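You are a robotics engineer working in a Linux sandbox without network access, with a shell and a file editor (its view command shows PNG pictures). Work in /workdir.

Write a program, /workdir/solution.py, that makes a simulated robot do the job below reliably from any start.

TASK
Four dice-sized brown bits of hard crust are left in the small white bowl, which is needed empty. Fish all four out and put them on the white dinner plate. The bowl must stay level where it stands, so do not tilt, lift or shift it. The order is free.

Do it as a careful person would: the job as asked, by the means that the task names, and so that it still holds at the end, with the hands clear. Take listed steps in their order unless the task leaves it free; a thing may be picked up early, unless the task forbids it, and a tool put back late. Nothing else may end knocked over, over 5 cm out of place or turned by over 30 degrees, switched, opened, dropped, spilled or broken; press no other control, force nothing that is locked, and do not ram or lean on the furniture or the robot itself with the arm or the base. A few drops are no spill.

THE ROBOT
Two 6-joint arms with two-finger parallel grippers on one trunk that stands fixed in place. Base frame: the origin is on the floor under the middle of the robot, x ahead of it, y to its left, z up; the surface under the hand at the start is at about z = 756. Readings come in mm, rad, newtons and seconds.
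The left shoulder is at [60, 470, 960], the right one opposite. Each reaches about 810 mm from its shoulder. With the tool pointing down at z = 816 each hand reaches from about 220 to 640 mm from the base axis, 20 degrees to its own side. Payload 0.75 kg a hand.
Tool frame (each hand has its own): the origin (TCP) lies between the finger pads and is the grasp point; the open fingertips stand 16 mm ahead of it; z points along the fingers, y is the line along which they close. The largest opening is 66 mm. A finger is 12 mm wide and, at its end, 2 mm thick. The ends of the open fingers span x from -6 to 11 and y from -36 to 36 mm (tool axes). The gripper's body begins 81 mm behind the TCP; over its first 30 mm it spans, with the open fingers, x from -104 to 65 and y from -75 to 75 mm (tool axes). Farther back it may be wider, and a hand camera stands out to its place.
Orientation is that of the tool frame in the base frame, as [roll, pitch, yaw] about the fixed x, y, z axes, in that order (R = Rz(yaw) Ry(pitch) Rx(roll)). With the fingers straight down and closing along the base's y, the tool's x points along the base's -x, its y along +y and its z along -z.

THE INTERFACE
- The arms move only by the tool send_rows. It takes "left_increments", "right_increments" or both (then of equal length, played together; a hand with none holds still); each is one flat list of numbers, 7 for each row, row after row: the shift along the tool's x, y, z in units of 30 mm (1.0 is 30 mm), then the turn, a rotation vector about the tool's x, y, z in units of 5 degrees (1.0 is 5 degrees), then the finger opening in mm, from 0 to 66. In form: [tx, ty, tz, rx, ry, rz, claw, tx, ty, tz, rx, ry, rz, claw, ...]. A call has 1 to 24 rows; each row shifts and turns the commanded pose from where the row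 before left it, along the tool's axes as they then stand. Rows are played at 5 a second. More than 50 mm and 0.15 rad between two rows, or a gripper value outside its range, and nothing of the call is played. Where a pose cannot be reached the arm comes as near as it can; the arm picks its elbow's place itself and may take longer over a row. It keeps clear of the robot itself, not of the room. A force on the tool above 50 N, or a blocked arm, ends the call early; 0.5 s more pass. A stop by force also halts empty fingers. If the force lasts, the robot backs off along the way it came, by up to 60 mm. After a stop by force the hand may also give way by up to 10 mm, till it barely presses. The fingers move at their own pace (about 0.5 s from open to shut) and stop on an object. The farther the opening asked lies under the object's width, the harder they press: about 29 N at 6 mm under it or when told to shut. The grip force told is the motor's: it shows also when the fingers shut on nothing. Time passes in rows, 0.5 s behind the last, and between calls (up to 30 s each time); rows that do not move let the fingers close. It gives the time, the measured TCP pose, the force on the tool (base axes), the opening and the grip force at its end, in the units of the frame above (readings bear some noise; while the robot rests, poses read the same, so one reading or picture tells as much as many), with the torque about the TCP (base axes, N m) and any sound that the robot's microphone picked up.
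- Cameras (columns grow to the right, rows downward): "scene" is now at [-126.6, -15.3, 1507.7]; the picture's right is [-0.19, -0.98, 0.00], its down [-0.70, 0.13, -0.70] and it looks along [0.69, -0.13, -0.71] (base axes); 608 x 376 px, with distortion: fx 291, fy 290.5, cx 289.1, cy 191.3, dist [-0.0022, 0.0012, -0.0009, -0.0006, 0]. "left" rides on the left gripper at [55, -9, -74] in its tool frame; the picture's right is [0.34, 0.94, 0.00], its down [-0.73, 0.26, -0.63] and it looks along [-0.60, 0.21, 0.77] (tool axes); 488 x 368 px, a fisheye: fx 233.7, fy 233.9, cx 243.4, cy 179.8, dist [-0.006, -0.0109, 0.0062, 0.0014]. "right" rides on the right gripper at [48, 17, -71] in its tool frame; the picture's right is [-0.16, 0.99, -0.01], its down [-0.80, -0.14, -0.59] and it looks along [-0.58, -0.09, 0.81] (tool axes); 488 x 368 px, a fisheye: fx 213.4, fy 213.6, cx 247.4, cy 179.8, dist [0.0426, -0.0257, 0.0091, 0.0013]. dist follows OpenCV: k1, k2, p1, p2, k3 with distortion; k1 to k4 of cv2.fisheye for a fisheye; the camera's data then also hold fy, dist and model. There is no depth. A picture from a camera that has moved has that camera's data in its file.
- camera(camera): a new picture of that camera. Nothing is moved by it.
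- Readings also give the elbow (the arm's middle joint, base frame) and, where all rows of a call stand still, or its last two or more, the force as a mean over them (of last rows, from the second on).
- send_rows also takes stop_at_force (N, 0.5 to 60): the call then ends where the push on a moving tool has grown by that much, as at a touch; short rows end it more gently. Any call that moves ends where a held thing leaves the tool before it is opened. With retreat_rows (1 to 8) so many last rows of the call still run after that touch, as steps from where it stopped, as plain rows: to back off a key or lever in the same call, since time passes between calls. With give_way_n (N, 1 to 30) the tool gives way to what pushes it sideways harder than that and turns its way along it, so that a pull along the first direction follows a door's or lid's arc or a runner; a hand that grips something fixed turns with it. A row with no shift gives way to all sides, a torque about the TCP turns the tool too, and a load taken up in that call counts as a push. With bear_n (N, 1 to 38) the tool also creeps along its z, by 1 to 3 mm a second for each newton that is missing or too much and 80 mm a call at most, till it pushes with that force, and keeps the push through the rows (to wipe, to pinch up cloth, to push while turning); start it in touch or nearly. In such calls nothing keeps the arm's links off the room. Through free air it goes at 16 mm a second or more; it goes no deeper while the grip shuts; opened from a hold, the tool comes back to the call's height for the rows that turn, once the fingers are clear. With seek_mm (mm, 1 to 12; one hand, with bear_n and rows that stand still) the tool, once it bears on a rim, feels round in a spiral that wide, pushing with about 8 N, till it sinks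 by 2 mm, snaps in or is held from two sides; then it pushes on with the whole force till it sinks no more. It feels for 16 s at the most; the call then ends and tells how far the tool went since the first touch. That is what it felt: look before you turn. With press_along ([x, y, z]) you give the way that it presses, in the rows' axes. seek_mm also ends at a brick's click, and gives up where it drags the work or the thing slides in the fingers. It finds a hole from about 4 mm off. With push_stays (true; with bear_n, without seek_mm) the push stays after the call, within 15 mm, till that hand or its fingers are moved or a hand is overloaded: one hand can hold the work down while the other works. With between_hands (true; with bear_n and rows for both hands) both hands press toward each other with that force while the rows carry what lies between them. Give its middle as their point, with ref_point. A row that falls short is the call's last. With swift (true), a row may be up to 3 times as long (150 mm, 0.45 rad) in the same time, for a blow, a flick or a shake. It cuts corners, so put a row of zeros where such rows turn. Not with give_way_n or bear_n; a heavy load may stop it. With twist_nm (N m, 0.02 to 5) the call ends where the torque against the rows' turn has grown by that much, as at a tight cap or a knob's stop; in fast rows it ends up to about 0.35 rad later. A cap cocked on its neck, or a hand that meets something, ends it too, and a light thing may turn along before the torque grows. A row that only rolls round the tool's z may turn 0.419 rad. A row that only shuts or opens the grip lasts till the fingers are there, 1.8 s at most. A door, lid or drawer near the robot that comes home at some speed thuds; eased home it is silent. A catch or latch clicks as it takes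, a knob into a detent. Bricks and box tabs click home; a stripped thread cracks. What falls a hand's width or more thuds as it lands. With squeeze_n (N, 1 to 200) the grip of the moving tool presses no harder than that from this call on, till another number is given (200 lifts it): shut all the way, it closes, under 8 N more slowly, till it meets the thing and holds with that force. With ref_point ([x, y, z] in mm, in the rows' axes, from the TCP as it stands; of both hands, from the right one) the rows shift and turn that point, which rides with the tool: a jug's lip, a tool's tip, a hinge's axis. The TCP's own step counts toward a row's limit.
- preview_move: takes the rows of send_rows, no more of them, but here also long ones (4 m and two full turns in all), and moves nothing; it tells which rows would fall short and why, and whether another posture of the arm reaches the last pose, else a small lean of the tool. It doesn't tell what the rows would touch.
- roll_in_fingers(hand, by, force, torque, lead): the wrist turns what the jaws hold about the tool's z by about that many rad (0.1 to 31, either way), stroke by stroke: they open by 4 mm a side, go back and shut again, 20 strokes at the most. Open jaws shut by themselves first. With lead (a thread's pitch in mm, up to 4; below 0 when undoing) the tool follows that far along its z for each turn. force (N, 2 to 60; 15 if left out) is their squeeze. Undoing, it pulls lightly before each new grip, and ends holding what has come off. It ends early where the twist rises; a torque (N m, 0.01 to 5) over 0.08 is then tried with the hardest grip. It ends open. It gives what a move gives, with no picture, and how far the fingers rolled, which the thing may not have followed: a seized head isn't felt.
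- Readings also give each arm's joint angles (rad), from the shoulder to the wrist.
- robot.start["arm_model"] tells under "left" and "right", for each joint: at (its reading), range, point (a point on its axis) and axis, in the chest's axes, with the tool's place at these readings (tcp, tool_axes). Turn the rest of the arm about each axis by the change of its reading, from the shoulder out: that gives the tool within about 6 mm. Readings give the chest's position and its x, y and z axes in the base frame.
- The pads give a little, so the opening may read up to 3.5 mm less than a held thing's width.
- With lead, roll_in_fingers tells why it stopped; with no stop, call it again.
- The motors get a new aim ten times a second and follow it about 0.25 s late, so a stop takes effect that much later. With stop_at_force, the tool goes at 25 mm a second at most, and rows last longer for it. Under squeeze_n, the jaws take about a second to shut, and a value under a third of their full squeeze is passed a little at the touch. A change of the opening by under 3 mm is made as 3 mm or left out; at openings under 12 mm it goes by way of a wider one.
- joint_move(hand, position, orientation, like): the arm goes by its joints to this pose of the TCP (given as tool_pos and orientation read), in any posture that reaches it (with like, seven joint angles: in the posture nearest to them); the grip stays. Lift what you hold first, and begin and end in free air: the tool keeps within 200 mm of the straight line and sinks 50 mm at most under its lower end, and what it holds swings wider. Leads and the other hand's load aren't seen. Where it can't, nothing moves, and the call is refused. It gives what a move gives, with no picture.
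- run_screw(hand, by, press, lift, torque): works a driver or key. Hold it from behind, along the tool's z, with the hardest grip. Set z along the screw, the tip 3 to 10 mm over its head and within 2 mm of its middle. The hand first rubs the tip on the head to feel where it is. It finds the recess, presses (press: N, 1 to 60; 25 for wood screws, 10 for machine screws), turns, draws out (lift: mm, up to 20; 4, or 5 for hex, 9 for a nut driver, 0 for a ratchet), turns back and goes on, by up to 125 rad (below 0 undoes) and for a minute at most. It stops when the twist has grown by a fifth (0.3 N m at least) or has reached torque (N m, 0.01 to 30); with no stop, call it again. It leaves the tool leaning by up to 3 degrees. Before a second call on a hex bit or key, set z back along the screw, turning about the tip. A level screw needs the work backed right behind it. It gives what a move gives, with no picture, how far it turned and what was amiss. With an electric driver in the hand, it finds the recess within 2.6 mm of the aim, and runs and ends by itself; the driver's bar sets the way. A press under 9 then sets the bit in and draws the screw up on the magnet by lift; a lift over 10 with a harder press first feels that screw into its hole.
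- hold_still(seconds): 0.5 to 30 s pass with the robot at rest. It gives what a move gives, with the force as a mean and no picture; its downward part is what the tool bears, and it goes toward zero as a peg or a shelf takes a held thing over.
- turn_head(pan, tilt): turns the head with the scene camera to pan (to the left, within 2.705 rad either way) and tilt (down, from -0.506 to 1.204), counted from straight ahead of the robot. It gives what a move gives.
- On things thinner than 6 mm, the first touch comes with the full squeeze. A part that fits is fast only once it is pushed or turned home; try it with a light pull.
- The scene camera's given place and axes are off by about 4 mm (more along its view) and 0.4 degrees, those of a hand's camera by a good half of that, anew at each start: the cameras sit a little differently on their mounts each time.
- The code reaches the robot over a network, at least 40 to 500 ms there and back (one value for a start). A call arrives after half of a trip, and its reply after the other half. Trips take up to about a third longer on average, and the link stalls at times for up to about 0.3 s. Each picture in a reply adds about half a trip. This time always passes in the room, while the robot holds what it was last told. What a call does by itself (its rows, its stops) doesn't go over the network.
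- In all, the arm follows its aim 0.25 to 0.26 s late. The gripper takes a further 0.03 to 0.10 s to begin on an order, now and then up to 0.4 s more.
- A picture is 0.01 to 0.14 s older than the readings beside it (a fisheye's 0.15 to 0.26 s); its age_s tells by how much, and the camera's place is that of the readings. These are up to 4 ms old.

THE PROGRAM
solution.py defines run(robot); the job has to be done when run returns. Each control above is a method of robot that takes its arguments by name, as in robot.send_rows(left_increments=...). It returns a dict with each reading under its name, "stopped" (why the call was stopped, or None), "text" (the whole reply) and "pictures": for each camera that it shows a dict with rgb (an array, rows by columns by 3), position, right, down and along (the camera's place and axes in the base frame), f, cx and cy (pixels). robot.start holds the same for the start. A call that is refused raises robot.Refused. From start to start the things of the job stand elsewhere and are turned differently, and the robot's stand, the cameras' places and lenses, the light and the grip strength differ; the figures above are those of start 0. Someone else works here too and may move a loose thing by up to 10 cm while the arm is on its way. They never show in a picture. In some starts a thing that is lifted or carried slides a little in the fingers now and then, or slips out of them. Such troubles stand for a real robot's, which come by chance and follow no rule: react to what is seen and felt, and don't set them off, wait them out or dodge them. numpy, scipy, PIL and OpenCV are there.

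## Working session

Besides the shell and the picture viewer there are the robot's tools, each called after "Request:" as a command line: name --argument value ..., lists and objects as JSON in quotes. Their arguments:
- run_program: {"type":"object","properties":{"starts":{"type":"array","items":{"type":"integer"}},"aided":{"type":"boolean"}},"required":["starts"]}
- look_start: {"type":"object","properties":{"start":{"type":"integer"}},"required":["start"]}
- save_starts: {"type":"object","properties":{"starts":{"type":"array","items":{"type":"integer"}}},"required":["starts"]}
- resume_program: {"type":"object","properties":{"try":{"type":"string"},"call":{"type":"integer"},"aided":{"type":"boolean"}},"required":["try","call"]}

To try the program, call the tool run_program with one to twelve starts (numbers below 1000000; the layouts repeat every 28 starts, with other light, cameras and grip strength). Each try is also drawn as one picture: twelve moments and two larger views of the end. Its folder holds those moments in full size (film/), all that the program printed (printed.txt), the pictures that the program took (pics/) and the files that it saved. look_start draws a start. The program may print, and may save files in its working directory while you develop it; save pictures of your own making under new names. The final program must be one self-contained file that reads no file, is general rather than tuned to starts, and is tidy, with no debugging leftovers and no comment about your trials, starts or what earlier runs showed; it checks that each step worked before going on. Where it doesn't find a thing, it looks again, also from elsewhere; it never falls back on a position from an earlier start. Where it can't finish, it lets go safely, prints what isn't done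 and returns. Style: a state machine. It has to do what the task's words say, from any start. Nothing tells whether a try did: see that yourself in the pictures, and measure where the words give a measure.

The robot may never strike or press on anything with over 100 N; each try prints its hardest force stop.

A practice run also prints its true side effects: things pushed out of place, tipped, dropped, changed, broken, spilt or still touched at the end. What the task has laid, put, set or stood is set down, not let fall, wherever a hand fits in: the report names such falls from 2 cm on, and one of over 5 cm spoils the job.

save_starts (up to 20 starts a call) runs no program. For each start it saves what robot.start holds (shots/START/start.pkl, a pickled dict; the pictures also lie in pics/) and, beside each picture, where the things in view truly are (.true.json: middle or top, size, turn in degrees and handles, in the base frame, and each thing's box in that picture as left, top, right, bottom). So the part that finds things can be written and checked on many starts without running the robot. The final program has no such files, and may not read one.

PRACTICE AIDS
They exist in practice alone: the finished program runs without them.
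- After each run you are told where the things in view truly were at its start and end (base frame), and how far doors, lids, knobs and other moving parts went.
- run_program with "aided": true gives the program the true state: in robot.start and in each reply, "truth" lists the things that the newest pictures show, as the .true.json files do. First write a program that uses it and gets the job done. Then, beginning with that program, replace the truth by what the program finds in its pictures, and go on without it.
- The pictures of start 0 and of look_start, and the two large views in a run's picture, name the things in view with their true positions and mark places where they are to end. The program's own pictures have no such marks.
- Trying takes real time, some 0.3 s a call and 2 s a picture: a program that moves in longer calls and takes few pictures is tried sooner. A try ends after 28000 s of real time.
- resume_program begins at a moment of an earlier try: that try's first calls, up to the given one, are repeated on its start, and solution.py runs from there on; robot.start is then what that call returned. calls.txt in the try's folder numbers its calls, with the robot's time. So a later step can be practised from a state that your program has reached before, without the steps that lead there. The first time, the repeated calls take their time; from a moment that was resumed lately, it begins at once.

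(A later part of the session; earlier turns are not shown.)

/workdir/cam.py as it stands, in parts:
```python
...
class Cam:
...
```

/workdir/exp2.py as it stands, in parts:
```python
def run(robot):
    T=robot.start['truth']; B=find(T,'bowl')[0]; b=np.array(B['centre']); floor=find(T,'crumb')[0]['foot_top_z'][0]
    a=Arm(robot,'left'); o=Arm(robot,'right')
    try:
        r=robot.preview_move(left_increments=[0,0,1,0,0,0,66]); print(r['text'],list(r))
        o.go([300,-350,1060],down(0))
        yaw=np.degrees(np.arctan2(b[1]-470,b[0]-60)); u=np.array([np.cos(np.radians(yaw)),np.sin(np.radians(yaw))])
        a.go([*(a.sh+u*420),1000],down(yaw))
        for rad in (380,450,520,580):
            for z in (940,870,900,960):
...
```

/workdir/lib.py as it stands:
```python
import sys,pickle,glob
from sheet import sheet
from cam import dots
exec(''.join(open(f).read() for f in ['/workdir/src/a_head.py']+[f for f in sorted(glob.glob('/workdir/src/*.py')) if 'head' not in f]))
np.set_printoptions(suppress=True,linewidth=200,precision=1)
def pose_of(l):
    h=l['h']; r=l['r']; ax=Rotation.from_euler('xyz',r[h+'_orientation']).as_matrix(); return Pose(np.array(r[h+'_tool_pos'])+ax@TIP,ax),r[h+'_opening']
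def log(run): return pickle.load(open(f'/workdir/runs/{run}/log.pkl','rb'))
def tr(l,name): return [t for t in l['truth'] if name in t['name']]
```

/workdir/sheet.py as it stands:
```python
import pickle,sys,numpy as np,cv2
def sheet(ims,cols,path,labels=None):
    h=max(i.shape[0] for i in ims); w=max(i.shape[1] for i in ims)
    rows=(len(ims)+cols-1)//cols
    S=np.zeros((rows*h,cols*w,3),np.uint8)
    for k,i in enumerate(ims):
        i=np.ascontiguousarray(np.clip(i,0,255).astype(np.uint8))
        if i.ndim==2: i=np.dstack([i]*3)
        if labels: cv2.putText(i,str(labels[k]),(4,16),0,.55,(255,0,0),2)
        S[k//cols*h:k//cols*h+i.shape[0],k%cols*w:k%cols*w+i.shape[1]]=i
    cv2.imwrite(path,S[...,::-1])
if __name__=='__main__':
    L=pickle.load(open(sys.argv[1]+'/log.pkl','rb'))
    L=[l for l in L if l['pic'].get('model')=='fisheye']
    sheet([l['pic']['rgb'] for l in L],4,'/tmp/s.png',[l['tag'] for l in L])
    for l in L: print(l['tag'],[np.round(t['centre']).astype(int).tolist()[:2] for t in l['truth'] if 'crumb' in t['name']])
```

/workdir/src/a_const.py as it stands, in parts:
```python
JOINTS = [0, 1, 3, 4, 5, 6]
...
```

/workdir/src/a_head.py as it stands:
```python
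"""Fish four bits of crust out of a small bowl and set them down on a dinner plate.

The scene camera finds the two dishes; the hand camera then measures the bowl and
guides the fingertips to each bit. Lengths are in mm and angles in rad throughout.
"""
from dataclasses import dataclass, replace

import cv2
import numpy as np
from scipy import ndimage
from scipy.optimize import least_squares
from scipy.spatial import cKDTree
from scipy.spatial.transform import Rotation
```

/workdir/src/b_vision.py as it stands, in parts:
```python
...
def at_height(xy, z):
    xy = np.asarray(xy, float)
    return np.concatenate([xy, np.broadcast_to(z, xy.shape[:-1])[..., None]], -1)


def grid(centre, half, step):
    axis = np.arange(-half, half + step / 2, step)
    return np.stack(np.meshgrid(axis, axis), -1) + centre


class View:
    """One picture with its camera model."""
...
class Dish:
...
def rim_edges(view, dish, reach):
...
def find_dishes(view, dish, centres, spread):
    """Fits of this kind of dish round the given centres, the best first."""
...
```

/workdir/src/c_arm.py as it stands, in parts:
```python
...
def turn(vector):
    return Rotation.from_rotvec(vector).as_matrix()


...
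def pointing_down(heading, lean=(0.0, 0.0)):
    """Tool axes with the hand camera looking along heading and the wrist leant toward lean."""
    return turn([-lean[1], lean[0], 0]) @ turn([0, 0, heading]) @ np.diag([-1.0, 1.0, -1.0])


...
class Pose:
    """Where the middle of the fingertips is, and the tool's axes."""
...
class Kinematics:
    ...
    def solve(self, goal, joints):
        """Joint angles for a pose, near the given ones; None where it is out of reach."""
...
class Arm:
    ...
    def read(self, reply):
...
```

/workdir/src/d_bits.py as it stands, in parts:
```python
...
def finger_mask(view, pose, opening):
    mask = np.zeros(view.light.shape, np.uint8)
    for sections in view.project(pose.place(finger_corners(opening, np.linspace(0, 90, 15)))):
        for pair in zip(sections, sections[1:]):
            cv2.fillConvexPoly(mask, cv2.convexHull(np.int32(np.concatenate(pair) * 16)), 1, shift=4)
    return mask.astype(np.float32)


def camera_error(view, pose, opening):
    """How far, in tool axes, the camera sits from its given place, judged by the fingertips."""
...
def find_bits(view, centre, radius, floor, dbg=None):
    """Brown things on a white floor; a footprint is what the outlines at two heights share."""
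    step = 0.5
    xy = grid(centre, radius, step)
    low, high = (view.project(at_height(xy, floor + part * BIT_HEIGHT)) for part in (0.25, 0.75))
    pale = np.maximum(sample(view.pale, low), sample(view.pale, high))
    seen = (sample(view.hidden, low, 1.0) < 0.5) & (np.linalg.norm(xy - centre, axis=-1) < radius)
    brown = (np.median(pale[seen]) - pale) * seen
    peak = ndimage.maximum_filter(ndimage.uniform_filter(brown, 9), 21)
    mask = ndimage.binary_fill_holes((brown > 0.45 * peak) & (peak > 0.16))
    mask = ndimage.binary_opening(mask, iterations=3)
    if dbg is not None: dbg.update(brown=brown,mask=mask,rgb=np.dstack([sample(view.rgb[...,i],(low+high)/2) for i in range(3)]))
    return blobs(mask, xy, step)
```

Request:
run_program --starts '[1,3,4,10]' --aided true

```text
start 1: the program ran to its end; ended at 45 s after 29 calls; force stops 0; side effects: none; picture: runs/007_start1/film.png
truly, at the start (base frame, mm): dinner plate middle [542.0, 774.0, 770.0], turned -150.0 degrees; crumb of crust middle [403.0, 622.0, 766.0], turned 53.0 degrees; crumb of crust middle [405.0, 571.0, 766.0], turned -85.0 degrees; crumb of crust middle [368.0, 587.0, 766.0], turned 103.0 degrees; small bowl middle [404.0, 589.0, 787.0], turned 145.0 degrees; blank coaster middle [364.0, 770.0, 761.0], turned 145.0 degrees
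truly, at the end (base frame, mm): dinner plate middle [542.0, 774.0, 770.0], turned -150.0 degrees; small bowl middle [404.0, 589.0, 787.0], turned 145.0 degrees; blank coaster middle [364.0, 770.0, 761.0], turned 145.0 degrees; badge press lever middle [693.0, 653.0, 875.0], turned to -0.0 degrees (shut 0.0, open 21.0); gold bangle middle [488.0, 968.0, 763.0], turned -47.0 degrees; badge press middle [725.0, 683.0, 828.0], turned -47.0 degrees; silver ring middle [782.0, 790.0, 762.0], turned -47.0 degrees; badge blank middle [679.0, 538.0, 763.0], turned -14.0 degrees; eraser middle [259.0, 832.0, 764.0], turned -64.0 degrees; desk top drawer middle [376.0, 816.0, 587.0], slid to 46.2 (shut 0.0, open 447.0); glue stick cap middle [361.0, 986.0, 835.0], turned -47.0 degrees; glue stick middle [361.0, 986.0, 796.0], turned -47.0 degrees; heat press platen middle [703.0, 990.0, 817.0], turned to -0.0 degrees (shut 0.0, open 80.0); heat press middle [702.0, 988.0, 788.0], turned -47.0 degrees; badge blank middle [774.0, 555.0, 763.0], turned -23.0 degrees; badge blank middle [822.0, 636.0, 763.0], turned -72.0 degrees
truly, parts that move: badge press lever turns from 0 (shut) to 21 (open) degrees: -0 at the start, -0 to -0 on the way, -0 at the end; desk top drawer slides from 0 (shut) to 447 (open) mm: 46.2 at the start, 46.2 to 46.2 on the way, 46.2 at the end; heat press start button slides from 0 (shut) to 2 (open) mm: -0 at the start, -0 to -0 on the way, -0 at the end; heat press platen turns from 0 (shut) to 80 (open) degrees: -0 at the start, -0 to -0 on the way, -0 at the end

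start 3: the program ran to its end; ended at 55 s after 28 calls; force stops 0; side effects: none; picture: runs/007_start3/film.png
truly, at the start (base frame, mm): crumb of crust middle [377.0, -726.0, 770.0], turned 143.0 degrees; dinner plate middle [502.0, -943.0, 774.0], turned 93.0 degrees; crumb of crust middle [438.0, -717.0, 771.0], turned -24.0 degrees; crumb of crust middle [361.0, -697.0, 770.0], turned 9.0 degrees; crumb of crust middle [394.0, -686.0, 771.0], turned -43.0 degrees; small bowl middle [397.0, -708.0, 792.0], turned 28.0 degrees
truly, at the end (base frame, mm): dinner plate middle [502.0, -943.0, 774.0], turned 93.0 degrees; small bowl middle [397.0, -708.0, 792.0], turned 28.0 degrees; heat press start button middle [522.0, -1091.0, 779.0], slid to -0.0 (shut 0.0, open 2.0); blank coaster middle [563.0, -770.0, 765.0], turned 15.0 degrees; badge press lever middle [314.0, -982.0, 879.0], turned to -0.0 degrees (shut 0.0, open 21.0); badge press middle [318.0, -1025.0, 832.0], turned -174.0 degrees; gold bangle middle [688.0, -1003.0, 766.0], turned -174.0 degrees; silver ring middle [371.0, -1135.0, 766.0], turned -174.0 degrees; desk top drawer middle [638.0, -868.0, 591.0], slid to 0.0 (shut 0.0, open 447.0); heat press platen middle [579.0, -1190.0, 821.0], turned to -0.0 degrees (shut 0.0, open 80.0); badge blank middle [195.0, -950.0, 767.0], turned -131.0 degrees; eraser middle [709.0, -751.0, 773.0], turned -162.0 degrees; heat press middle [578.0, -1188.0, 792.0], turned -174.0 degrees; badge blank middle [203.0, -1022.0, 767.0], turned -177.0 degrees; glue stick cap middle [779.0, -912.0, 839.0], turned -174.0 degrees; glue stick middle [779.0, -912.0, 800.0], turned -174.0 degrees
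truly, parts that move: badge press lever turns from 0 (shut) to 21 (open) degrees: -0 at the start, -0 to -0 on the way, -0 at the end; desk top drawer slides from 0 (shut) to 447 (open) mm: 0 at the start, 0 to 0 on the way, 0 at the end; heat press start button slides from 0 (shut) to 2 (open) mm: -0 at the start, -0 to -0 on the way, -0 at the end; heat press platen turns from 0 (shut) to 80 (open) degrees: -0 at the start, -0 to -0 on the way, -0 at the end

start 4: the program ran to its end; ended at 47 s after 29 calls; force stops 0; side effects: none; picture: runs/007_start4/film.png
truly, at the start (base frame, mm): crumb of crust middle [377.0, -109.0, 767.0], turned -56.0 degrees; dinner plate middle [583.0, -266.0, 771.0], turned -43.0 degrees; crumb of crust middle [396.0, -70.0, 767.0], turned 173.0 degrees; crumb of crust middle [336.0, -74.0, 767.0], turned -108.0 degrees; crumb of crust middle [373.0, -46.0, 767.0], turned -120.0 degrees; small bowl middle [370.0, -83.0, 791.0], turned 45.0 degrees; eraser middle [536.0, 83.0, 764.0], turned -77.0 degrees; crumpled paper middle [558.0, 163.0, 781.0], turned 91.0 degrees; blank coaster middle [570.0, -59.0, 762.0], turned 38.0 degrees; badge press lever middle [469.0, -395.0, 876.0], turned to -0.0 degrees (shut 0.0, open 21.0); crumpled paper middle [606.0, 228.0, 781.0], turned 51.0 degrees; whiteboard eraser middle [666.0, 128.0, 774.0], turned -139.0 degrees; badge blank middle [349.0, -433.0, 763.0], turned -90.0 degrees; nail polish cap middle [316.0, -502.0, 815.0], turned -129.0 degrees; glue stick cap middle [752.0, -20.0, 835.0], turned -129.0 degrees; tape roll middle [728.0, 77.0, 766.0], turned -129.0 degrees
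truly, at the end (base frame, mm): crumb of crust middle [377.0, -109.0, 767.0], turned -56.0 degrees; dinner plate middle [583.0, -266.0, 771.0], turned -43.0 degrees; crumb of crust middle [396.0, -70.0, 767.0], turned 173.0 degrees; crumb of crust middle [336.0, -74.0, 767.0], turned -108.0 degrees; crumb of crust middle [373.0, -46.0, 767.0], turned -120.0 degrees; small bowl middle [370.0, -83.0, 791.0], turned 45.0 degrees; heat press start button middle [694.0, -327.0, 776.0], slid to -0.0 (shut 0.0, open 2.0); badge press middle [503.0, -422.0, 829.0], turned -129.0 degrees; badge press lever middle [469.0, -395.0, 876.0], turned to -0.0 degrees (shut 0.0, open 21.0); gold bangle middle [751.0, -148.0, 763.0], turned -129.0 degrees; blank coaster middle [570.0, -59.0, 762.0], turned 38.0 degrees; heat press platen middle [804.0, -358.0, 818.0], turned to -0.0 degrees (shut 0.0, open 80.0); heat press middle [802.0, -356.0, 789.0], turned -129.0 degrees; badge blank middle [426.0, -489.0, 763.0], turned -145.0 degrees; badge blank middle [471.0, -525.0, 763.0], turned -154.0 degrees; badge blank middle [349.0, -433.0, 763.0], turned -90.0 degrees
truly, parts that move: badge press lever turns from 0 (shut) to 21 (open) degrees: -0 at the start, -0 to -0 on the way, -0 at the end; music keyboard top c key slides from 0 (shut) to 6 (open) mm: -0 at the start, -0 to -0 on the way, -0 at the end; record player tone arm turns from 0 (shut) to 40 (open) degrees: 0 at the start, 0 to 0 on the way, 0 at the end; record player platter turns from 0 (shut) to 360 (open) degrees: 0 at the start, 0 to 0 on the way, 0 at the end; music keyboard high b key slides from 0 (shut) to 6 (open) mm: -0 at the start, -0 to -0 on the way, -0 at the end; desk top drawer slides from 0 (shut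) to 447 (open) mm: 0 at the start, 0 to 0 on the way, 0 at the end; record player record player speed dial turns from 0 (shut) to 120 (open) degrees: 0 at the start, 0 to 0 on the way, 0 at the end; heat press start button slides from 0 (shut) to 2 (open) mm: -0 at the start, -0 to -0 on the way, -0 at the end

start 10: the program crashed; ended at 4 s after 1 calls; force stops 0; side effects: none; picture: runs/007_start10/film.png
truly, at the start (base frame, mm): crumb of crust middle [424.0, 44.0, 774.0], turned 72.0 degrees; dinner plate middle [644.0, 142.0, 778.0], turned 1.0 degrees; crumb of crust middle [428.0, 80.0, 774.0], turned -74.0 degrees; crumb of crust middle [387.0, 32.0, 774.0], turned -13.0 degrees; crumb of crust middle [382.0, 74.0, 773.0], turned -67.0 degrees; small bowl middle [414.0, 58.0, 795.0], turned 88.0 degrees; badge press lever middle [563.0, -53.0, 883.0], turned to -0.0 degrees (shut 0.0, open 21.0); nail polish cap middle [496.0, -221.0, 822.0], turned -76.0 degrees; nail polish bottle middle [496.0, -221.0, 789.0], turned -76.0 degrees; badge blank middle [546.0, -177.0, 770.0], turned -95.0 degrees; badge press middle [606.0, -59.0, 836.0], turned -98.0 degrees; gel polish cap middle [599.0, -255.0, 822.0], turned -95.0 degrees; top coat cap middle [565.0, -302.0, 822.0], turned -95.0 degrees; eraser middle [416.0, 367.0, 771.0], turned 137.0 degrees; badge blank middle [628.0, -185.0, 770.0], turned -81.0 degrees; gel polish bottle middle [599.0, -255.0, 789.0], turned -95.0 degrees
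truly, at the end (base frame, mm): crumb of crust middle [424.0, 44.0, 774.0], turned 72.0 degrees; dinner plate middle [644.0, 142.0, 778.0], turned 1.0 degrees; crumb of crust middle [428.0, 80.0, 774.0], turned -74.0 degrees; crumb of crust middle [387.0, 32.0, 774.0], turned -13.0 degrees; crumb of crust middle [382.0, 74.0, 773.0], turned -67.0 degrees; small bowl middle [414.0, 58.0, 795.0], turned 88.0 degrees; nail polish cap middle [496.0, -221.0, 822.0], turned -76.0 degrees; eraser middle [416.0, 367.0, 771.0], turned 137.0 degrees; top coat cap middle [565.0, -302.0, 822.0], turned -95.0 degrees; nail polish bottle middle [496.0, -221.0, 789.0], turned -76.0 degrees; label maker z key middle [549.0, -417.0, 801.0], slid to -0.0 (shut 0.0, open 2.0); label maker x key middle [548.0, -434.0, 801.0], slid to -0.0 (shut 0.0, open 2.0); crumpled paper middle [367.0, 445.0, 788.0], turned 125.0 degrees; blank coaster middle [494.0, 284.0, 769.0], turned 110.0 degrees; label maker c key middle [546.0, -451.0, 801.0], slid to -0.0 (shut 0.0, open 2.0); label maker v key middle [545.0, -468.0, 801.0], slid to -0.0 (shut 0.0, open 2.0)
truly, parts that move: badge press lever turns from 0 (shut) to 21 (open) degrees: -0 at the start, -0 to -0 on the way, -0 at the end; label maker z key slides from 0 (shut) to 2 (open) mm: -0 at the start, -0 to -0 on the way, -0 at the end; label maker x key slides from 0 (shut) to 2 (open) mm: -0 at the start, -0 to -0 on the way, -0 at the end; label maker c key slides from 0 (shut) to 2 (open) mm: -0 at the start, -0 to -0 on the way, -0 at the end; label maker v key slides from 0 (shut) to 2 (open) mm: -0 at the start, -0 to -0 on the way, -0 at the end
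Traceback (most recent call last):
  File "solution.py", line 361, in run
    a.move(Pose(at_height(bowl.xy,1020),pointing_down(way)),rest=2); pic('top')
    ~~~~~~^^^^^^^^^^^^^^^^^^^^^^^^^^^^^^^^^^^^^^^^^^^^^^^^^^^^^^^^^
  File "solution.py", line 331, in move
    raise Interrupted("out of reach")
<run_path>.Interrupted: out of reach
```

```bash
cd /workdir && cat > /tmp/v.py <<'EOF'
import sys; sys.path.insert(0,'/workdir')
from lib import *
ims=[];lab=[]
for run in ['007_start1','007_start3','007_start4']:
  L=[l for l in log(run) if l['pic'].get('model')=='fisheye']
  for i in (2,6,9,11):
    ims.append(L[i]['pic']['rgb']); lab.append(run+L[i]['tag'])
sheet(ims,4,'/tmp/s.png',lab)
st=log('007_start1')[0]['r']; K=Kinematics(st,'left'); q0=np.array(st['left_joint angles'])[JOINTS]
print(K.limits)
for z in (770,850,920,960,1000,1040):
    out=[]
    for lean in (0,.2,.4):
        q=q0;best=0
        for r in range(300,760,5):
            q=K.solve(Pose(np.array([60+r,470,z]),pointing_down(0,(-lean,0))),q)
            if q is None or q[2]<.55: break
            best=r;qb=q
        out.append((best,qb[1:4].round(2).tolist()))
    print(z,out)
EOF
python3 /tmp/v.py
```

```text
[[-3.1  3.1]
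 [-1.8  1.2]
 [ 0.   3.1]
 [-3.1  3.1]
 [-1.8  2.2]
 [-3.1  3.1]]
770 [(590, [1.13, 0.6, -0.0]), (635, [1.15, 0.57, -0.0]), (675, [1.16, 0.6, -0.0])]
850 [(580, [0.99, 0.62, -0.0]), (625, [1.0, 0.6, -0.0]), (670, [1.04, 0.57, -0.0])]
920 [(565, [0.88, 0.58, -0.0]), (610, [0.9, 0.57, -0.0]), (655, [0.92, 0.57, -0.0])]
960 [(550, [0.8, 0.6, -0.0]), (595, [0.81, 0.59, -0.0]), (640, [0.83, 0.6, -0.0])]
1000 [(535, [0.75, 0.56, -0.0]), (580, [0.76, 0.56, -0.0]), (625, [0.77, 0.59, -0.0])]
1040 [(515, [0.68, 0.55, -0.0]), (560, [0.69, 0.55, -0.0]), (605, [0.69, 0.6, -0.0])]
```

View /tmp/s.png

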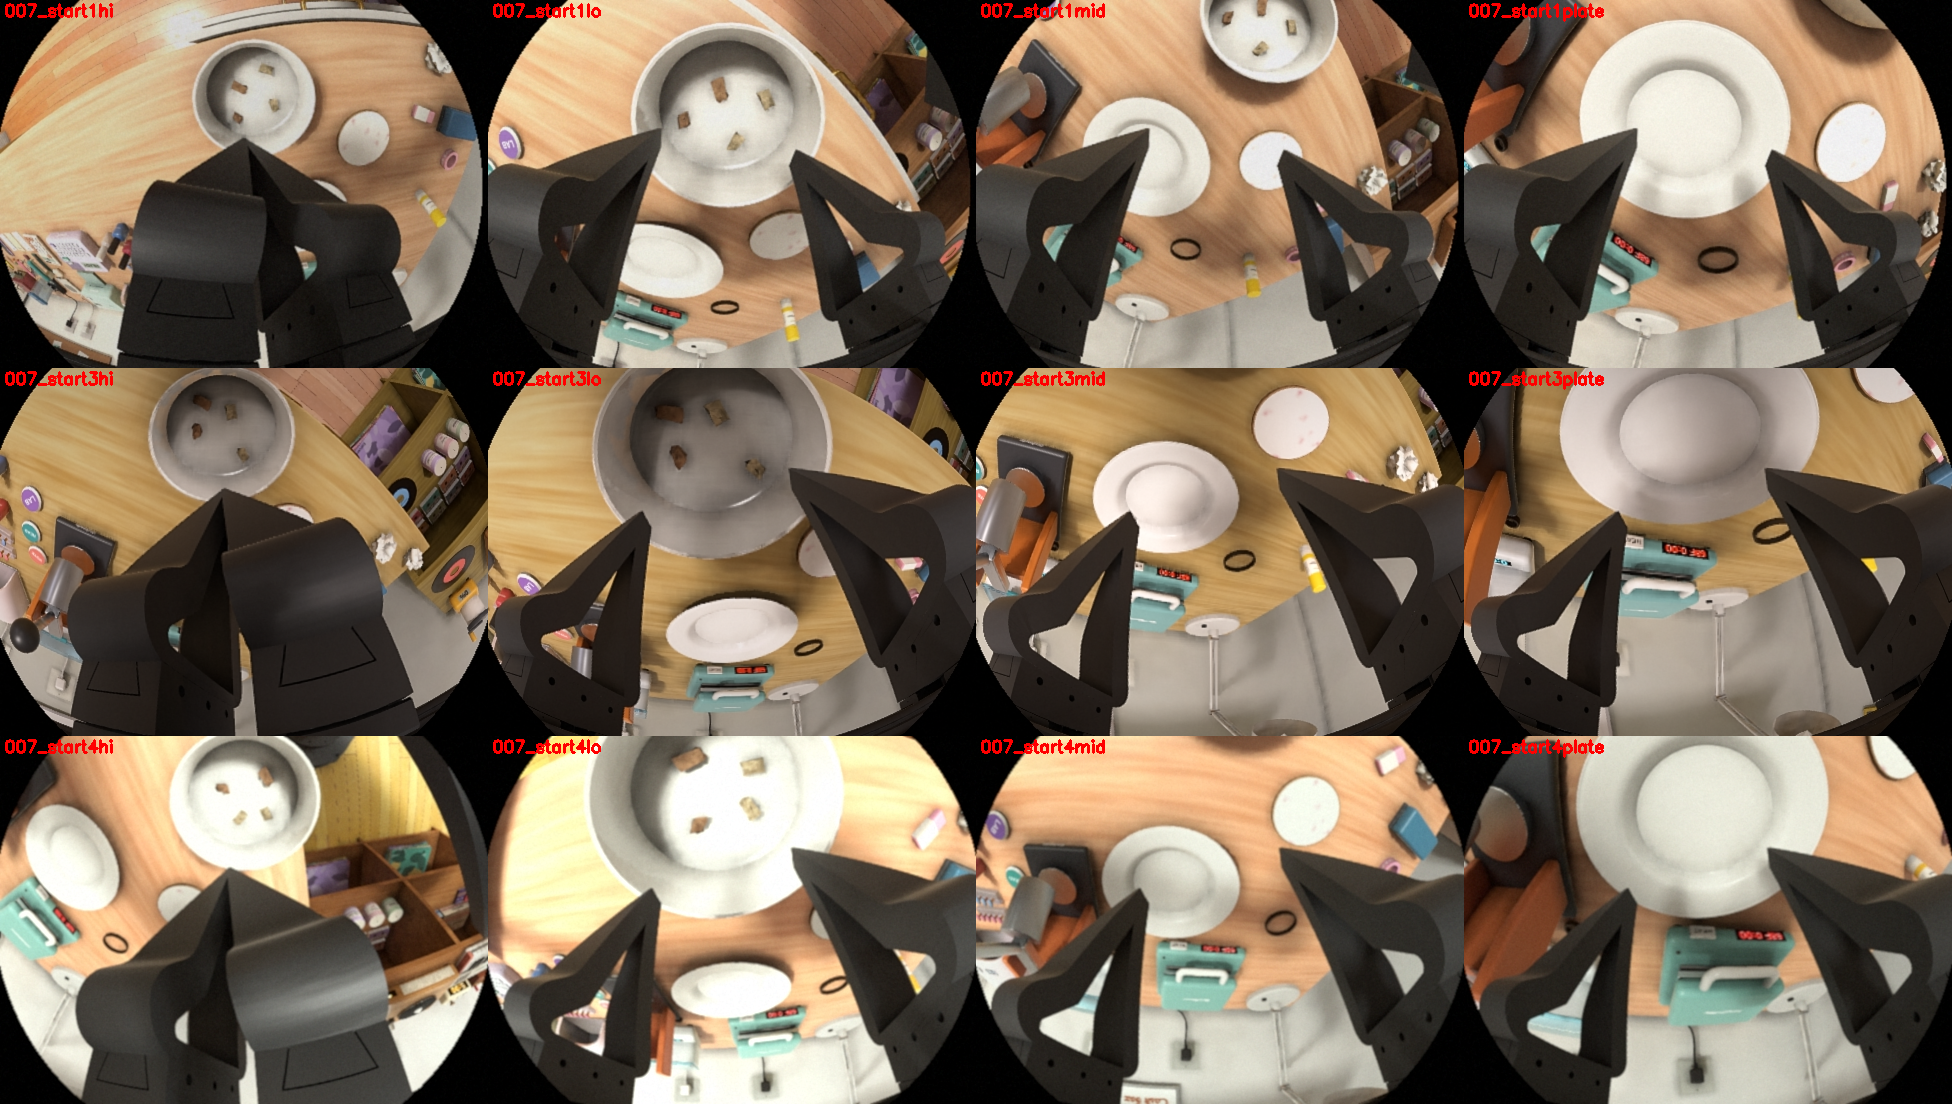

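```bash
cd /workdir && python3 - <<'EOF'
s=open('src/d_bits.py').read()
s=s.replace('''    brown = (np.median(pale[seen]) - pale) * seen
    peak = ndimage.maximum_filter(ndimage.uniform_filter(brown, 9), 21)
    mask = ndimage.binary_fill_holes((brown > 0.45 * peak) & (peak > 0.16))
''','''    smooth = np.where(seen, ndimage.uniform_filter(pale, 5), -9).astype(np.float32)
    ground = cv2.morphologyEx(smooth, cv2.MORPH_CLOSE, cv2.getStructuringElement(cv2.MORPH_ELLIPSE, (45, 45)))
    brown = (ground - pale) * seen
    peak = ndimage.maximum_filter(ndimage.uniform_filter(brown, 9), 21)
    mask = ndimage.binary_fill_holes((brown > 0.5 * peak) & (peak > 0.15))
''')
open('src/d_bits.py','w').write(s)
EOF
cat >> lib.py <<'EOF'
from cam import Cam
def hand_views(run):
    L=log(run); H=[l for l in L if l['pic'].get('model')=='fisheye']; E=[]
    for l in H:
        l['v']=View(l['pic']); l['P'],l['o']=pose_of(l); E.append(camera_error(l['v'],l['P'],l['o']))
    e=np.median([e for e,m in E if m>.9],0)
    for l in H:
        v=l['v']; v.position+=l['P'].axes@e; v.hidden=np.maximum(cv2.dilate(finger_mask(v,l['P'],l['o']),np.ones((3,3))),cv2.blur(v.light,(5,5))<15)
    return L,H,e
EOF
cat > t_pnp.py <<'EOF'
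from lib import *
import copy
ims=[]
for run in sys.argv[1:]:
  L,H,e=hand_views(run); print(run,e)
  tb=tr(L[0],'bowl')[0]; R=tb['size'][0]/2; foot,rim=tb['foot_top_z']; cb=np.array(tb['centre'][:2]); tp=tr(L[0],'plate')[0]; RP=tp['size'][0]/2; cp=np.array(tp['centre'][:2]); zp=tp['foot_top_z'][1]
  sh=np.array([60,470 if L[0]['h']=='left' else -470])
  for l in H:
    v0=l['v']; P=l['P']; cam=Cam(l['pic'])
    def moved(x):
        v=copy.copy(v0); Q=turn(x[3:]); v.position=P.tip+x[:3]+Q@(v0.position-P.tip); v.axes=Q@v0.axes; return v
    x=np.zeros(6)
    for it in range(3):
        v=moved(x); obs=[]; pts=[]
        for c,r,z,w in((cb,R,rim,.8),(cp,RP,zp,0)):
            F=find_dishes(v,Dish(None,r,z,w),grid(c,50 if it==0 else 15,5).reshape(-1,2),.07)
            if F and F[0].quality>.3:
                p,s,_,_=rim_edges(v,F[0],4); p=p[s==1]; u=at_height(p,z)-v.position; obs.append((u@v.axes,c,r,z))
                if w:
                    d={}; B=find_bits(v,F[0].xy,60,foot+4,d)
                    for t in tr(l,'crumb'):
                        if not B: continue
                        b=min(B,key=lambda b:np.linalg.norm(b.xy-F[0].xy+c-t['centre'][:2]))
                        if np.linalg.norm(b.xy-F[0].xy+c-t['centre'][:2])<10: pts.append(((at_height(b.xy,foot+8)-v.position)@v.axes,t['centre']))
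                    if it==2 and l['tag'] in('lo','hi'):
                        im=d['rgb'].copy(); im[d['mask']&~ndimage.binary_erosion(d['mask'])]=(0,255,0)
                        for t in tr(l,'crumb'):
                            bx=cv2.boxPoints((tuple((np.array(t['centre'][:2])-F[0].xy+60)*2),(t['size'][0]*2,t['size'][1]*2),t['yaw'])); cv2.polylines(im,[np.int32(bx)],True,(255,0,0))
                        if H.index(l) in(2,6): ims+= [cv2.resize(im,None,fx=2,fy=2),cv2.resize(d['brown']*400+50,None,fx=2,fy=2)]
        def res(x):
            v=moved(x); out=[x[:3]/10,x[3:]/.1]
            for u,c,r,z in obs:
                d=u@v.axes.T; p=v.position+d*((z-v.position[2])/d[:,2])[:,None]; out.append((np.linalg.norm(p[:,:2]-c,axis=1)-r)*150/np.linalg.norm(p-v.position,axis=1))
            for u,c in pts:
                d=v.axes@u; p=v.position+d*(c[2]-v.position[2])/d[2]; out.append((p[:2]-c[:2])*1.5)
            return np.concatenate(out)
        x=least_squares(res,x,loss='cauchy',x_scale=[1,1,1,.01,.01,.01]).x
    u=P.tip[:2]-sh; rad=np.arctan2(u[1],u[0]); A=turn([0,0,rad]); head=np.arctan2(-P.axes[1,0],-P.axes[0,0])
    print('%6s'%l['tag'],'h%4.0f'%np.degrees(head-rad),len(obs),len(pts),'arm:',x[:3]@A,np.degrees(x[3:])@A,' tool:',x[:3]@P.axes,np.degrees(x[3:])@P.axes)
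sheet(ims,4,'/tmp/s.png')
EOF
python3 t_pnp.py 007_start1 007_start3 007_start4
```

```text
007_start1 [-0.   3.6 -0.8]
   top h  35 1 4 arm: [  2.2 -10.4  -0.6] [-4.   1.7 -1.4]  tool: [ 4.2 -9.8  0.6] [2.3 3.7 1.4]
    hi h -86 2 4 arm: [ 2.2 -8.9  1.5] [-4.1  1.7  0.7]  tool: [-9.   1.5 -1.6] [ 2.1 -4.  -0.7]Traceback (most recent call last):
  File "/workdir/t_pnp.py", line 29, in <module>
    if H.index(l) in(2,6): ims+= [cv2.resize(im,None,fx=2,fy=2),cv2.resize(d['brown']*400+50,None,fx=2,fy=2)]
       ~~~~~~~^^^
ValueError: The truth value of an array with more than one element is ambiguous. Use a.any() or a.all()
```

View /tmp/s.png

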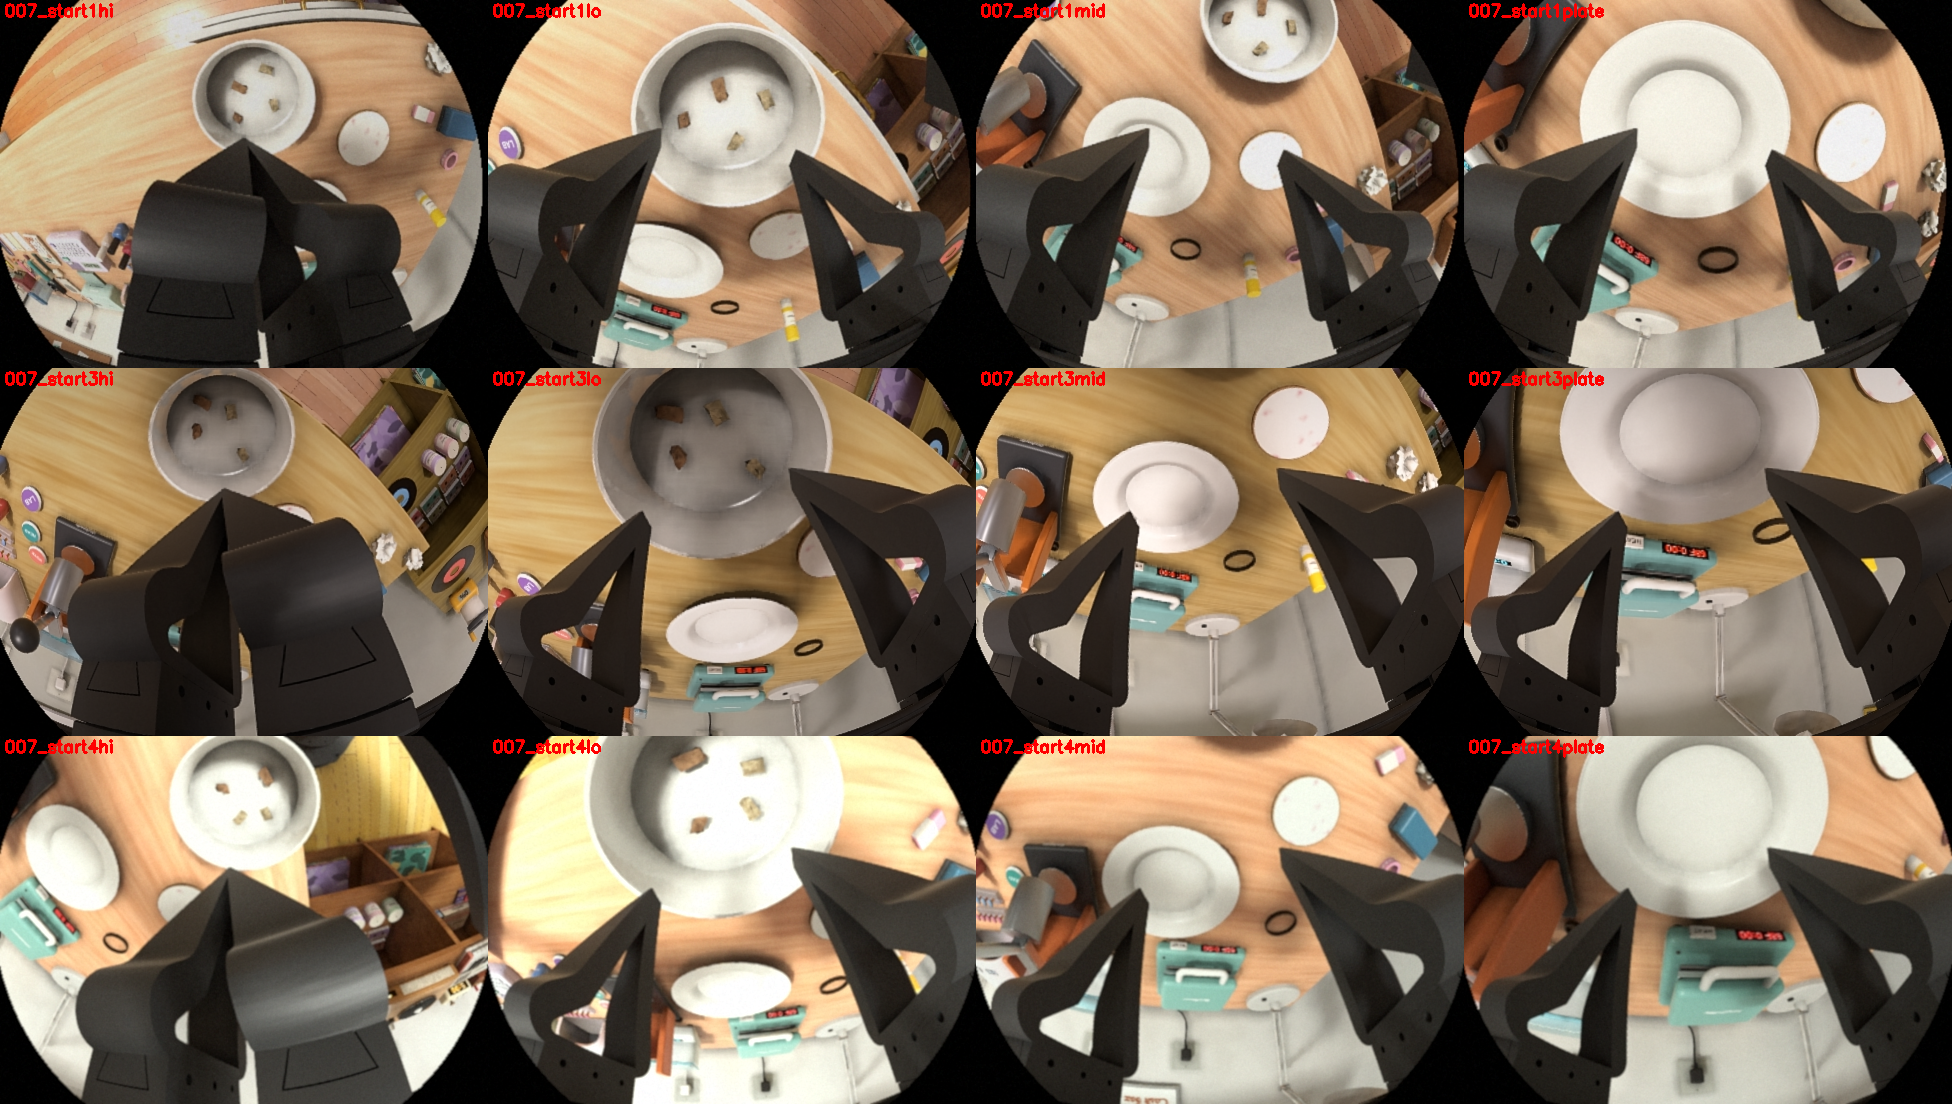

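```bash
cd /workdir && sed -i 's/if H.index(l) in(2,6): ims+= \[cv2.resize(im,None,fx=2,fy=2),cv2.resize(d\[.brown.\]\*400+50,None,fx=2,fy=2)\]/if l is H[2] or l is H[6]: ims+= [cv2.resize(im,None,fx=1.5,fy=1.5),cv2.resize(d["brown"]*400+50,None,fx=1.5,fy=1.5)]/' t_pnp.py && python3 t_pnp.py 007_start1 007_start3 007_start4
```

```text
007_start1 [-0.   3.6 -0.8]
   top h  35 1 4 arm: [  2.2 -10.4  -0.6] [-4.   1.7 -1.4]  tool: [ 4.2 -9.8  0.6] [2.3 3.7 1.4]
    hi h -86 2 4 arm: [ 2.2 -8.9  1.5] [-4.1  1.7  0.7]  tool: [-9.   1.5 -1.6] [ 2.1 -4.  -0.7]
    hi h   0 1 4 arm: [ 1.2 -9.4  0.6] [-3.7  1.4 -0.1]  tool: [-1.1 -9.4 -0.5] [3.7 1.4 0.1]
    hi h  74 2 4 arm: [ 1.1 -5.7  2.5] [-5.1  1.5  0.7]  tool: [ 5.2 -2.7 -2.4] [-0.1  5.3 -0.7]
    hi h 149 2 4 arm: [ 0.5 -8.8  0.7] [-4.2  1.3  0.3]  tool: [ 5.   7.3 -0.7] [-4.3  1.1 -0.3]
    lo h 148 1 4 arm: [ 1.9 -6.4  1.8] [-2.8  2.1  0.8]  tool: [ 5.1  4.4 -1.8] [-3.5 -0.3 -0.8]
    lo h  46 2 4 arm: [ 1.8 -5.4  2.6] [-3.8  2.1  1.7]  tool: [ 2.6 -5.1 -2.6] [ 1.1  4.1 -1.7]
    lo h  45 2 4 arm: [ 6.9 -3.1  6.1] [-3.8  0.7  1.8]  tool: [-2.1 -8.5 -4.1] [ 2.4  2.6 -2.4]
    lo h  47 2 4 arm: [-1.6  0.4 -1.3] [-2.7  2.7  2.5]  tool: [1.2 1.5 0.9] [-0.8  3.5 -2.8]
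   mid h  53 2 4 arm: [ 0.1 -5.9  2.2] [-4.9  1.3  0.4]  tool: [ 4.6 -3.7 -2.1] [ 1.9  4.7 -0.6]
 plate h  50 1 0 arm: [-1.  -5.2  1. ] [-4.4  1.  -0.8]  tool: [ 4.6 -2.6 -1. ] [2.1 4.  0.5]
 plate h  50 1 0 arm: [-0.6 -3.7  1.7] [-4.7  1.2 -0.6]  tool: [ 3.2 -2.  -1.8] [2.1 4.4 0.3]
 plate h  50 1 0 arm: [-0.6 -3.2  1.7] [-4.5  1.1 -0.5]  tool: [ 2.7 -1.7 -1.7] [2.  4.2 0.2]
007_start3 [0.1 3.2 0.6]
   top h -31 1 4 arm: [ 2.2 -3.1 -2.4] [ 1.2 -2.   1.3]  tool: [-3.5 -1.5  2.4] [-2.1 -1.1 -1.4]
    hi h -86 2 4 arm: [ 0.5 -6.1 -0.7] [ 2.  -2.1 -0.1]  tool: [-6.1  0.1  0.7] [-2.2  1.9  0.1]
    hi h  -0 1 4 arm: [ 3.  -4.1 -1.1] [ 2.  -1.8  0.5]  tool: [-3.  -4.   1.1] [-2.  -1.8 -0.5]
    hi h  74 2 4 arm: [ 3.6  0.3 -0.2] [ 0.8 -1.2  0.2]  tool: [-1.3 -3.4  0.2] [ 0.9 -1.1 -0.2]
    hi h 149 1 4 arm: [ 0.4 -2.  -1. ] [ 1.6 -1.7  0.1]  tool: [1.4 1.5 1. ] [ 2.3  0.6 -0.1]
    lo h  82 1 4 arm: [ 2.1 -1.8 -0.3] [ 1.6 -1.5 -0.2]  tool: [ 1.5 -2.4  0.3] [ 1.3 -1.8  0.2]
    lo h -19 2 4 arm: [ 2.8 -3.4 -0.3] [ 1.4 -1.5  0. ]  tool: [-3.8 -2.3  0.3] [-1.8 -1.  -0. ]
    lo h -20 2 4 arm: [ 1.8 -2.6 -2. ] [ 2.2 -1.2  0.3]  tool: [-2.7 -1.3  2.2] [-2.4 -0.5 -0.3]
    lo h -19 2 4 arm: [ 1.6 -2.6  0.5] [ 1.4 -1.1  0.3]  tool: [-2.4 -1.9  0.3] [-1.7 -0.6  0.2]
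   mid h   3 1 0 arm: [ 5.5 -4.5 -0.7] [ 1.6 -1.7 -0.2]  tool: [-5.1 -4.7  1.8] [-1.4 -1.8  0.5]
 plate h  10 1 0 arm: [ 2.9 -4.8  0.5] [ 1.  -2.1 -0.7]  tool: [-2.  -5.2  0.6] [-0.3 -2.2  1. ]
 plate h  10 1 0 arm: [ 2.7 -5.4  0.9] [ 0.9 -2.2 -0.8]  tool: [-2.  -5.8  0.2] [-0.2 -2.2  1.1]
 plate h  10 1 0 arm: [ 3.1 -5.6  1.4] [ 1.  -1.7 -0.7]  tool: [-2.5 -6.1 -0.1] [-0.3 -1.8  1. ]
007_start4 [-0.1  3.   0.5]
   top h -91 1 4 arm: [-0.4 -5.2 -8. ] [-1.1 -0.5  1.4]  tool: [-5.2 -0.3  8. ] [-0.6 -1.1 -1.4]
    hi h -86 1 4 arm: [ 0.7 -3.5 -6.5] [-1.5 -0.4  1.8]  tool: [-3.6  0.4  6.5] [-0.3 -1.5 -1.8]
    hi h  -0 2 4 arm: [ 6.5 -0.2 -6.6] [-1.5 -0.3  2.2]  tool: [-6.4 -0.2  6.7] [ 1.5 -0.3 -2.2]
    hi h  74 1 4 arm: [-0.7  4.9 -7.8] [-1.2 -2.  -0.1]  tool: [-4.6  2.   7.8] [2.3 0.7 0.1]
    hi h-211 1 4 arm: [-0.6  7.2 -7.3] [-2.7  0.2  3.2]  tool: [-4.2 -5.8  7.3] [-2.4  1.1 -3.2]
    lo h  23 1 4 arm: [ 6.5 -0.4 -6.2] [ 0.3 -0.2  1.5]  tool: [-5.9 -3.   6.1] [-0.2 -0.3 -1.5]
    lo h -79 2 4 arm: [ 1.  -3.2 -5.4] [-1.4 -0.8  2.7]  tool: [-3.3  0.3  5.4] [-0.5 -1.5 -2.7]
    lo h -79 2 4 arm: [-1.9 -3.3 -5.8] [-1.  -1.5  2.3]  tool: [-3.3 -0.8  6. ] [-1.1 -1.9 -2. ]
    lo h -77 2 2 arm: [ 2.1 -3.3 -2.6] [-1.2 -0.2  2.9]  tool: [-2.8  1.6  3.4] [-0.7 -1.5 -2.7]
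   mid h -47 1 0 arm: [ 3.1 -4.7 -6.6] [-1.4 -1.4  1.4]  tool: [-5.2 -1.1  6.8] [-0.1 -1.9 -1.4]
 plate h -33 1 0 arm: [-0.9 -0.1 -6.2] [-2.2 -2.   0.1]  tool: [ 1.2 -0.9  6. ] [ 0.8 -2.9 -0.3]
 plate h -33 1 0 arm: [ 2.  -0.8 -5.6] [-1.9 -1.1 -0.2]  tool: [-1.6  0.   5.7] [ 1.  -1.9 -0.1]
 plate h -33 1 0 arm: [ 1.9  0.2 -5.3] [-2.3 -1.1 -0.1]  tool: [-1.   0.8  5.5] [ 1.3 -2.2 -0.1]
```

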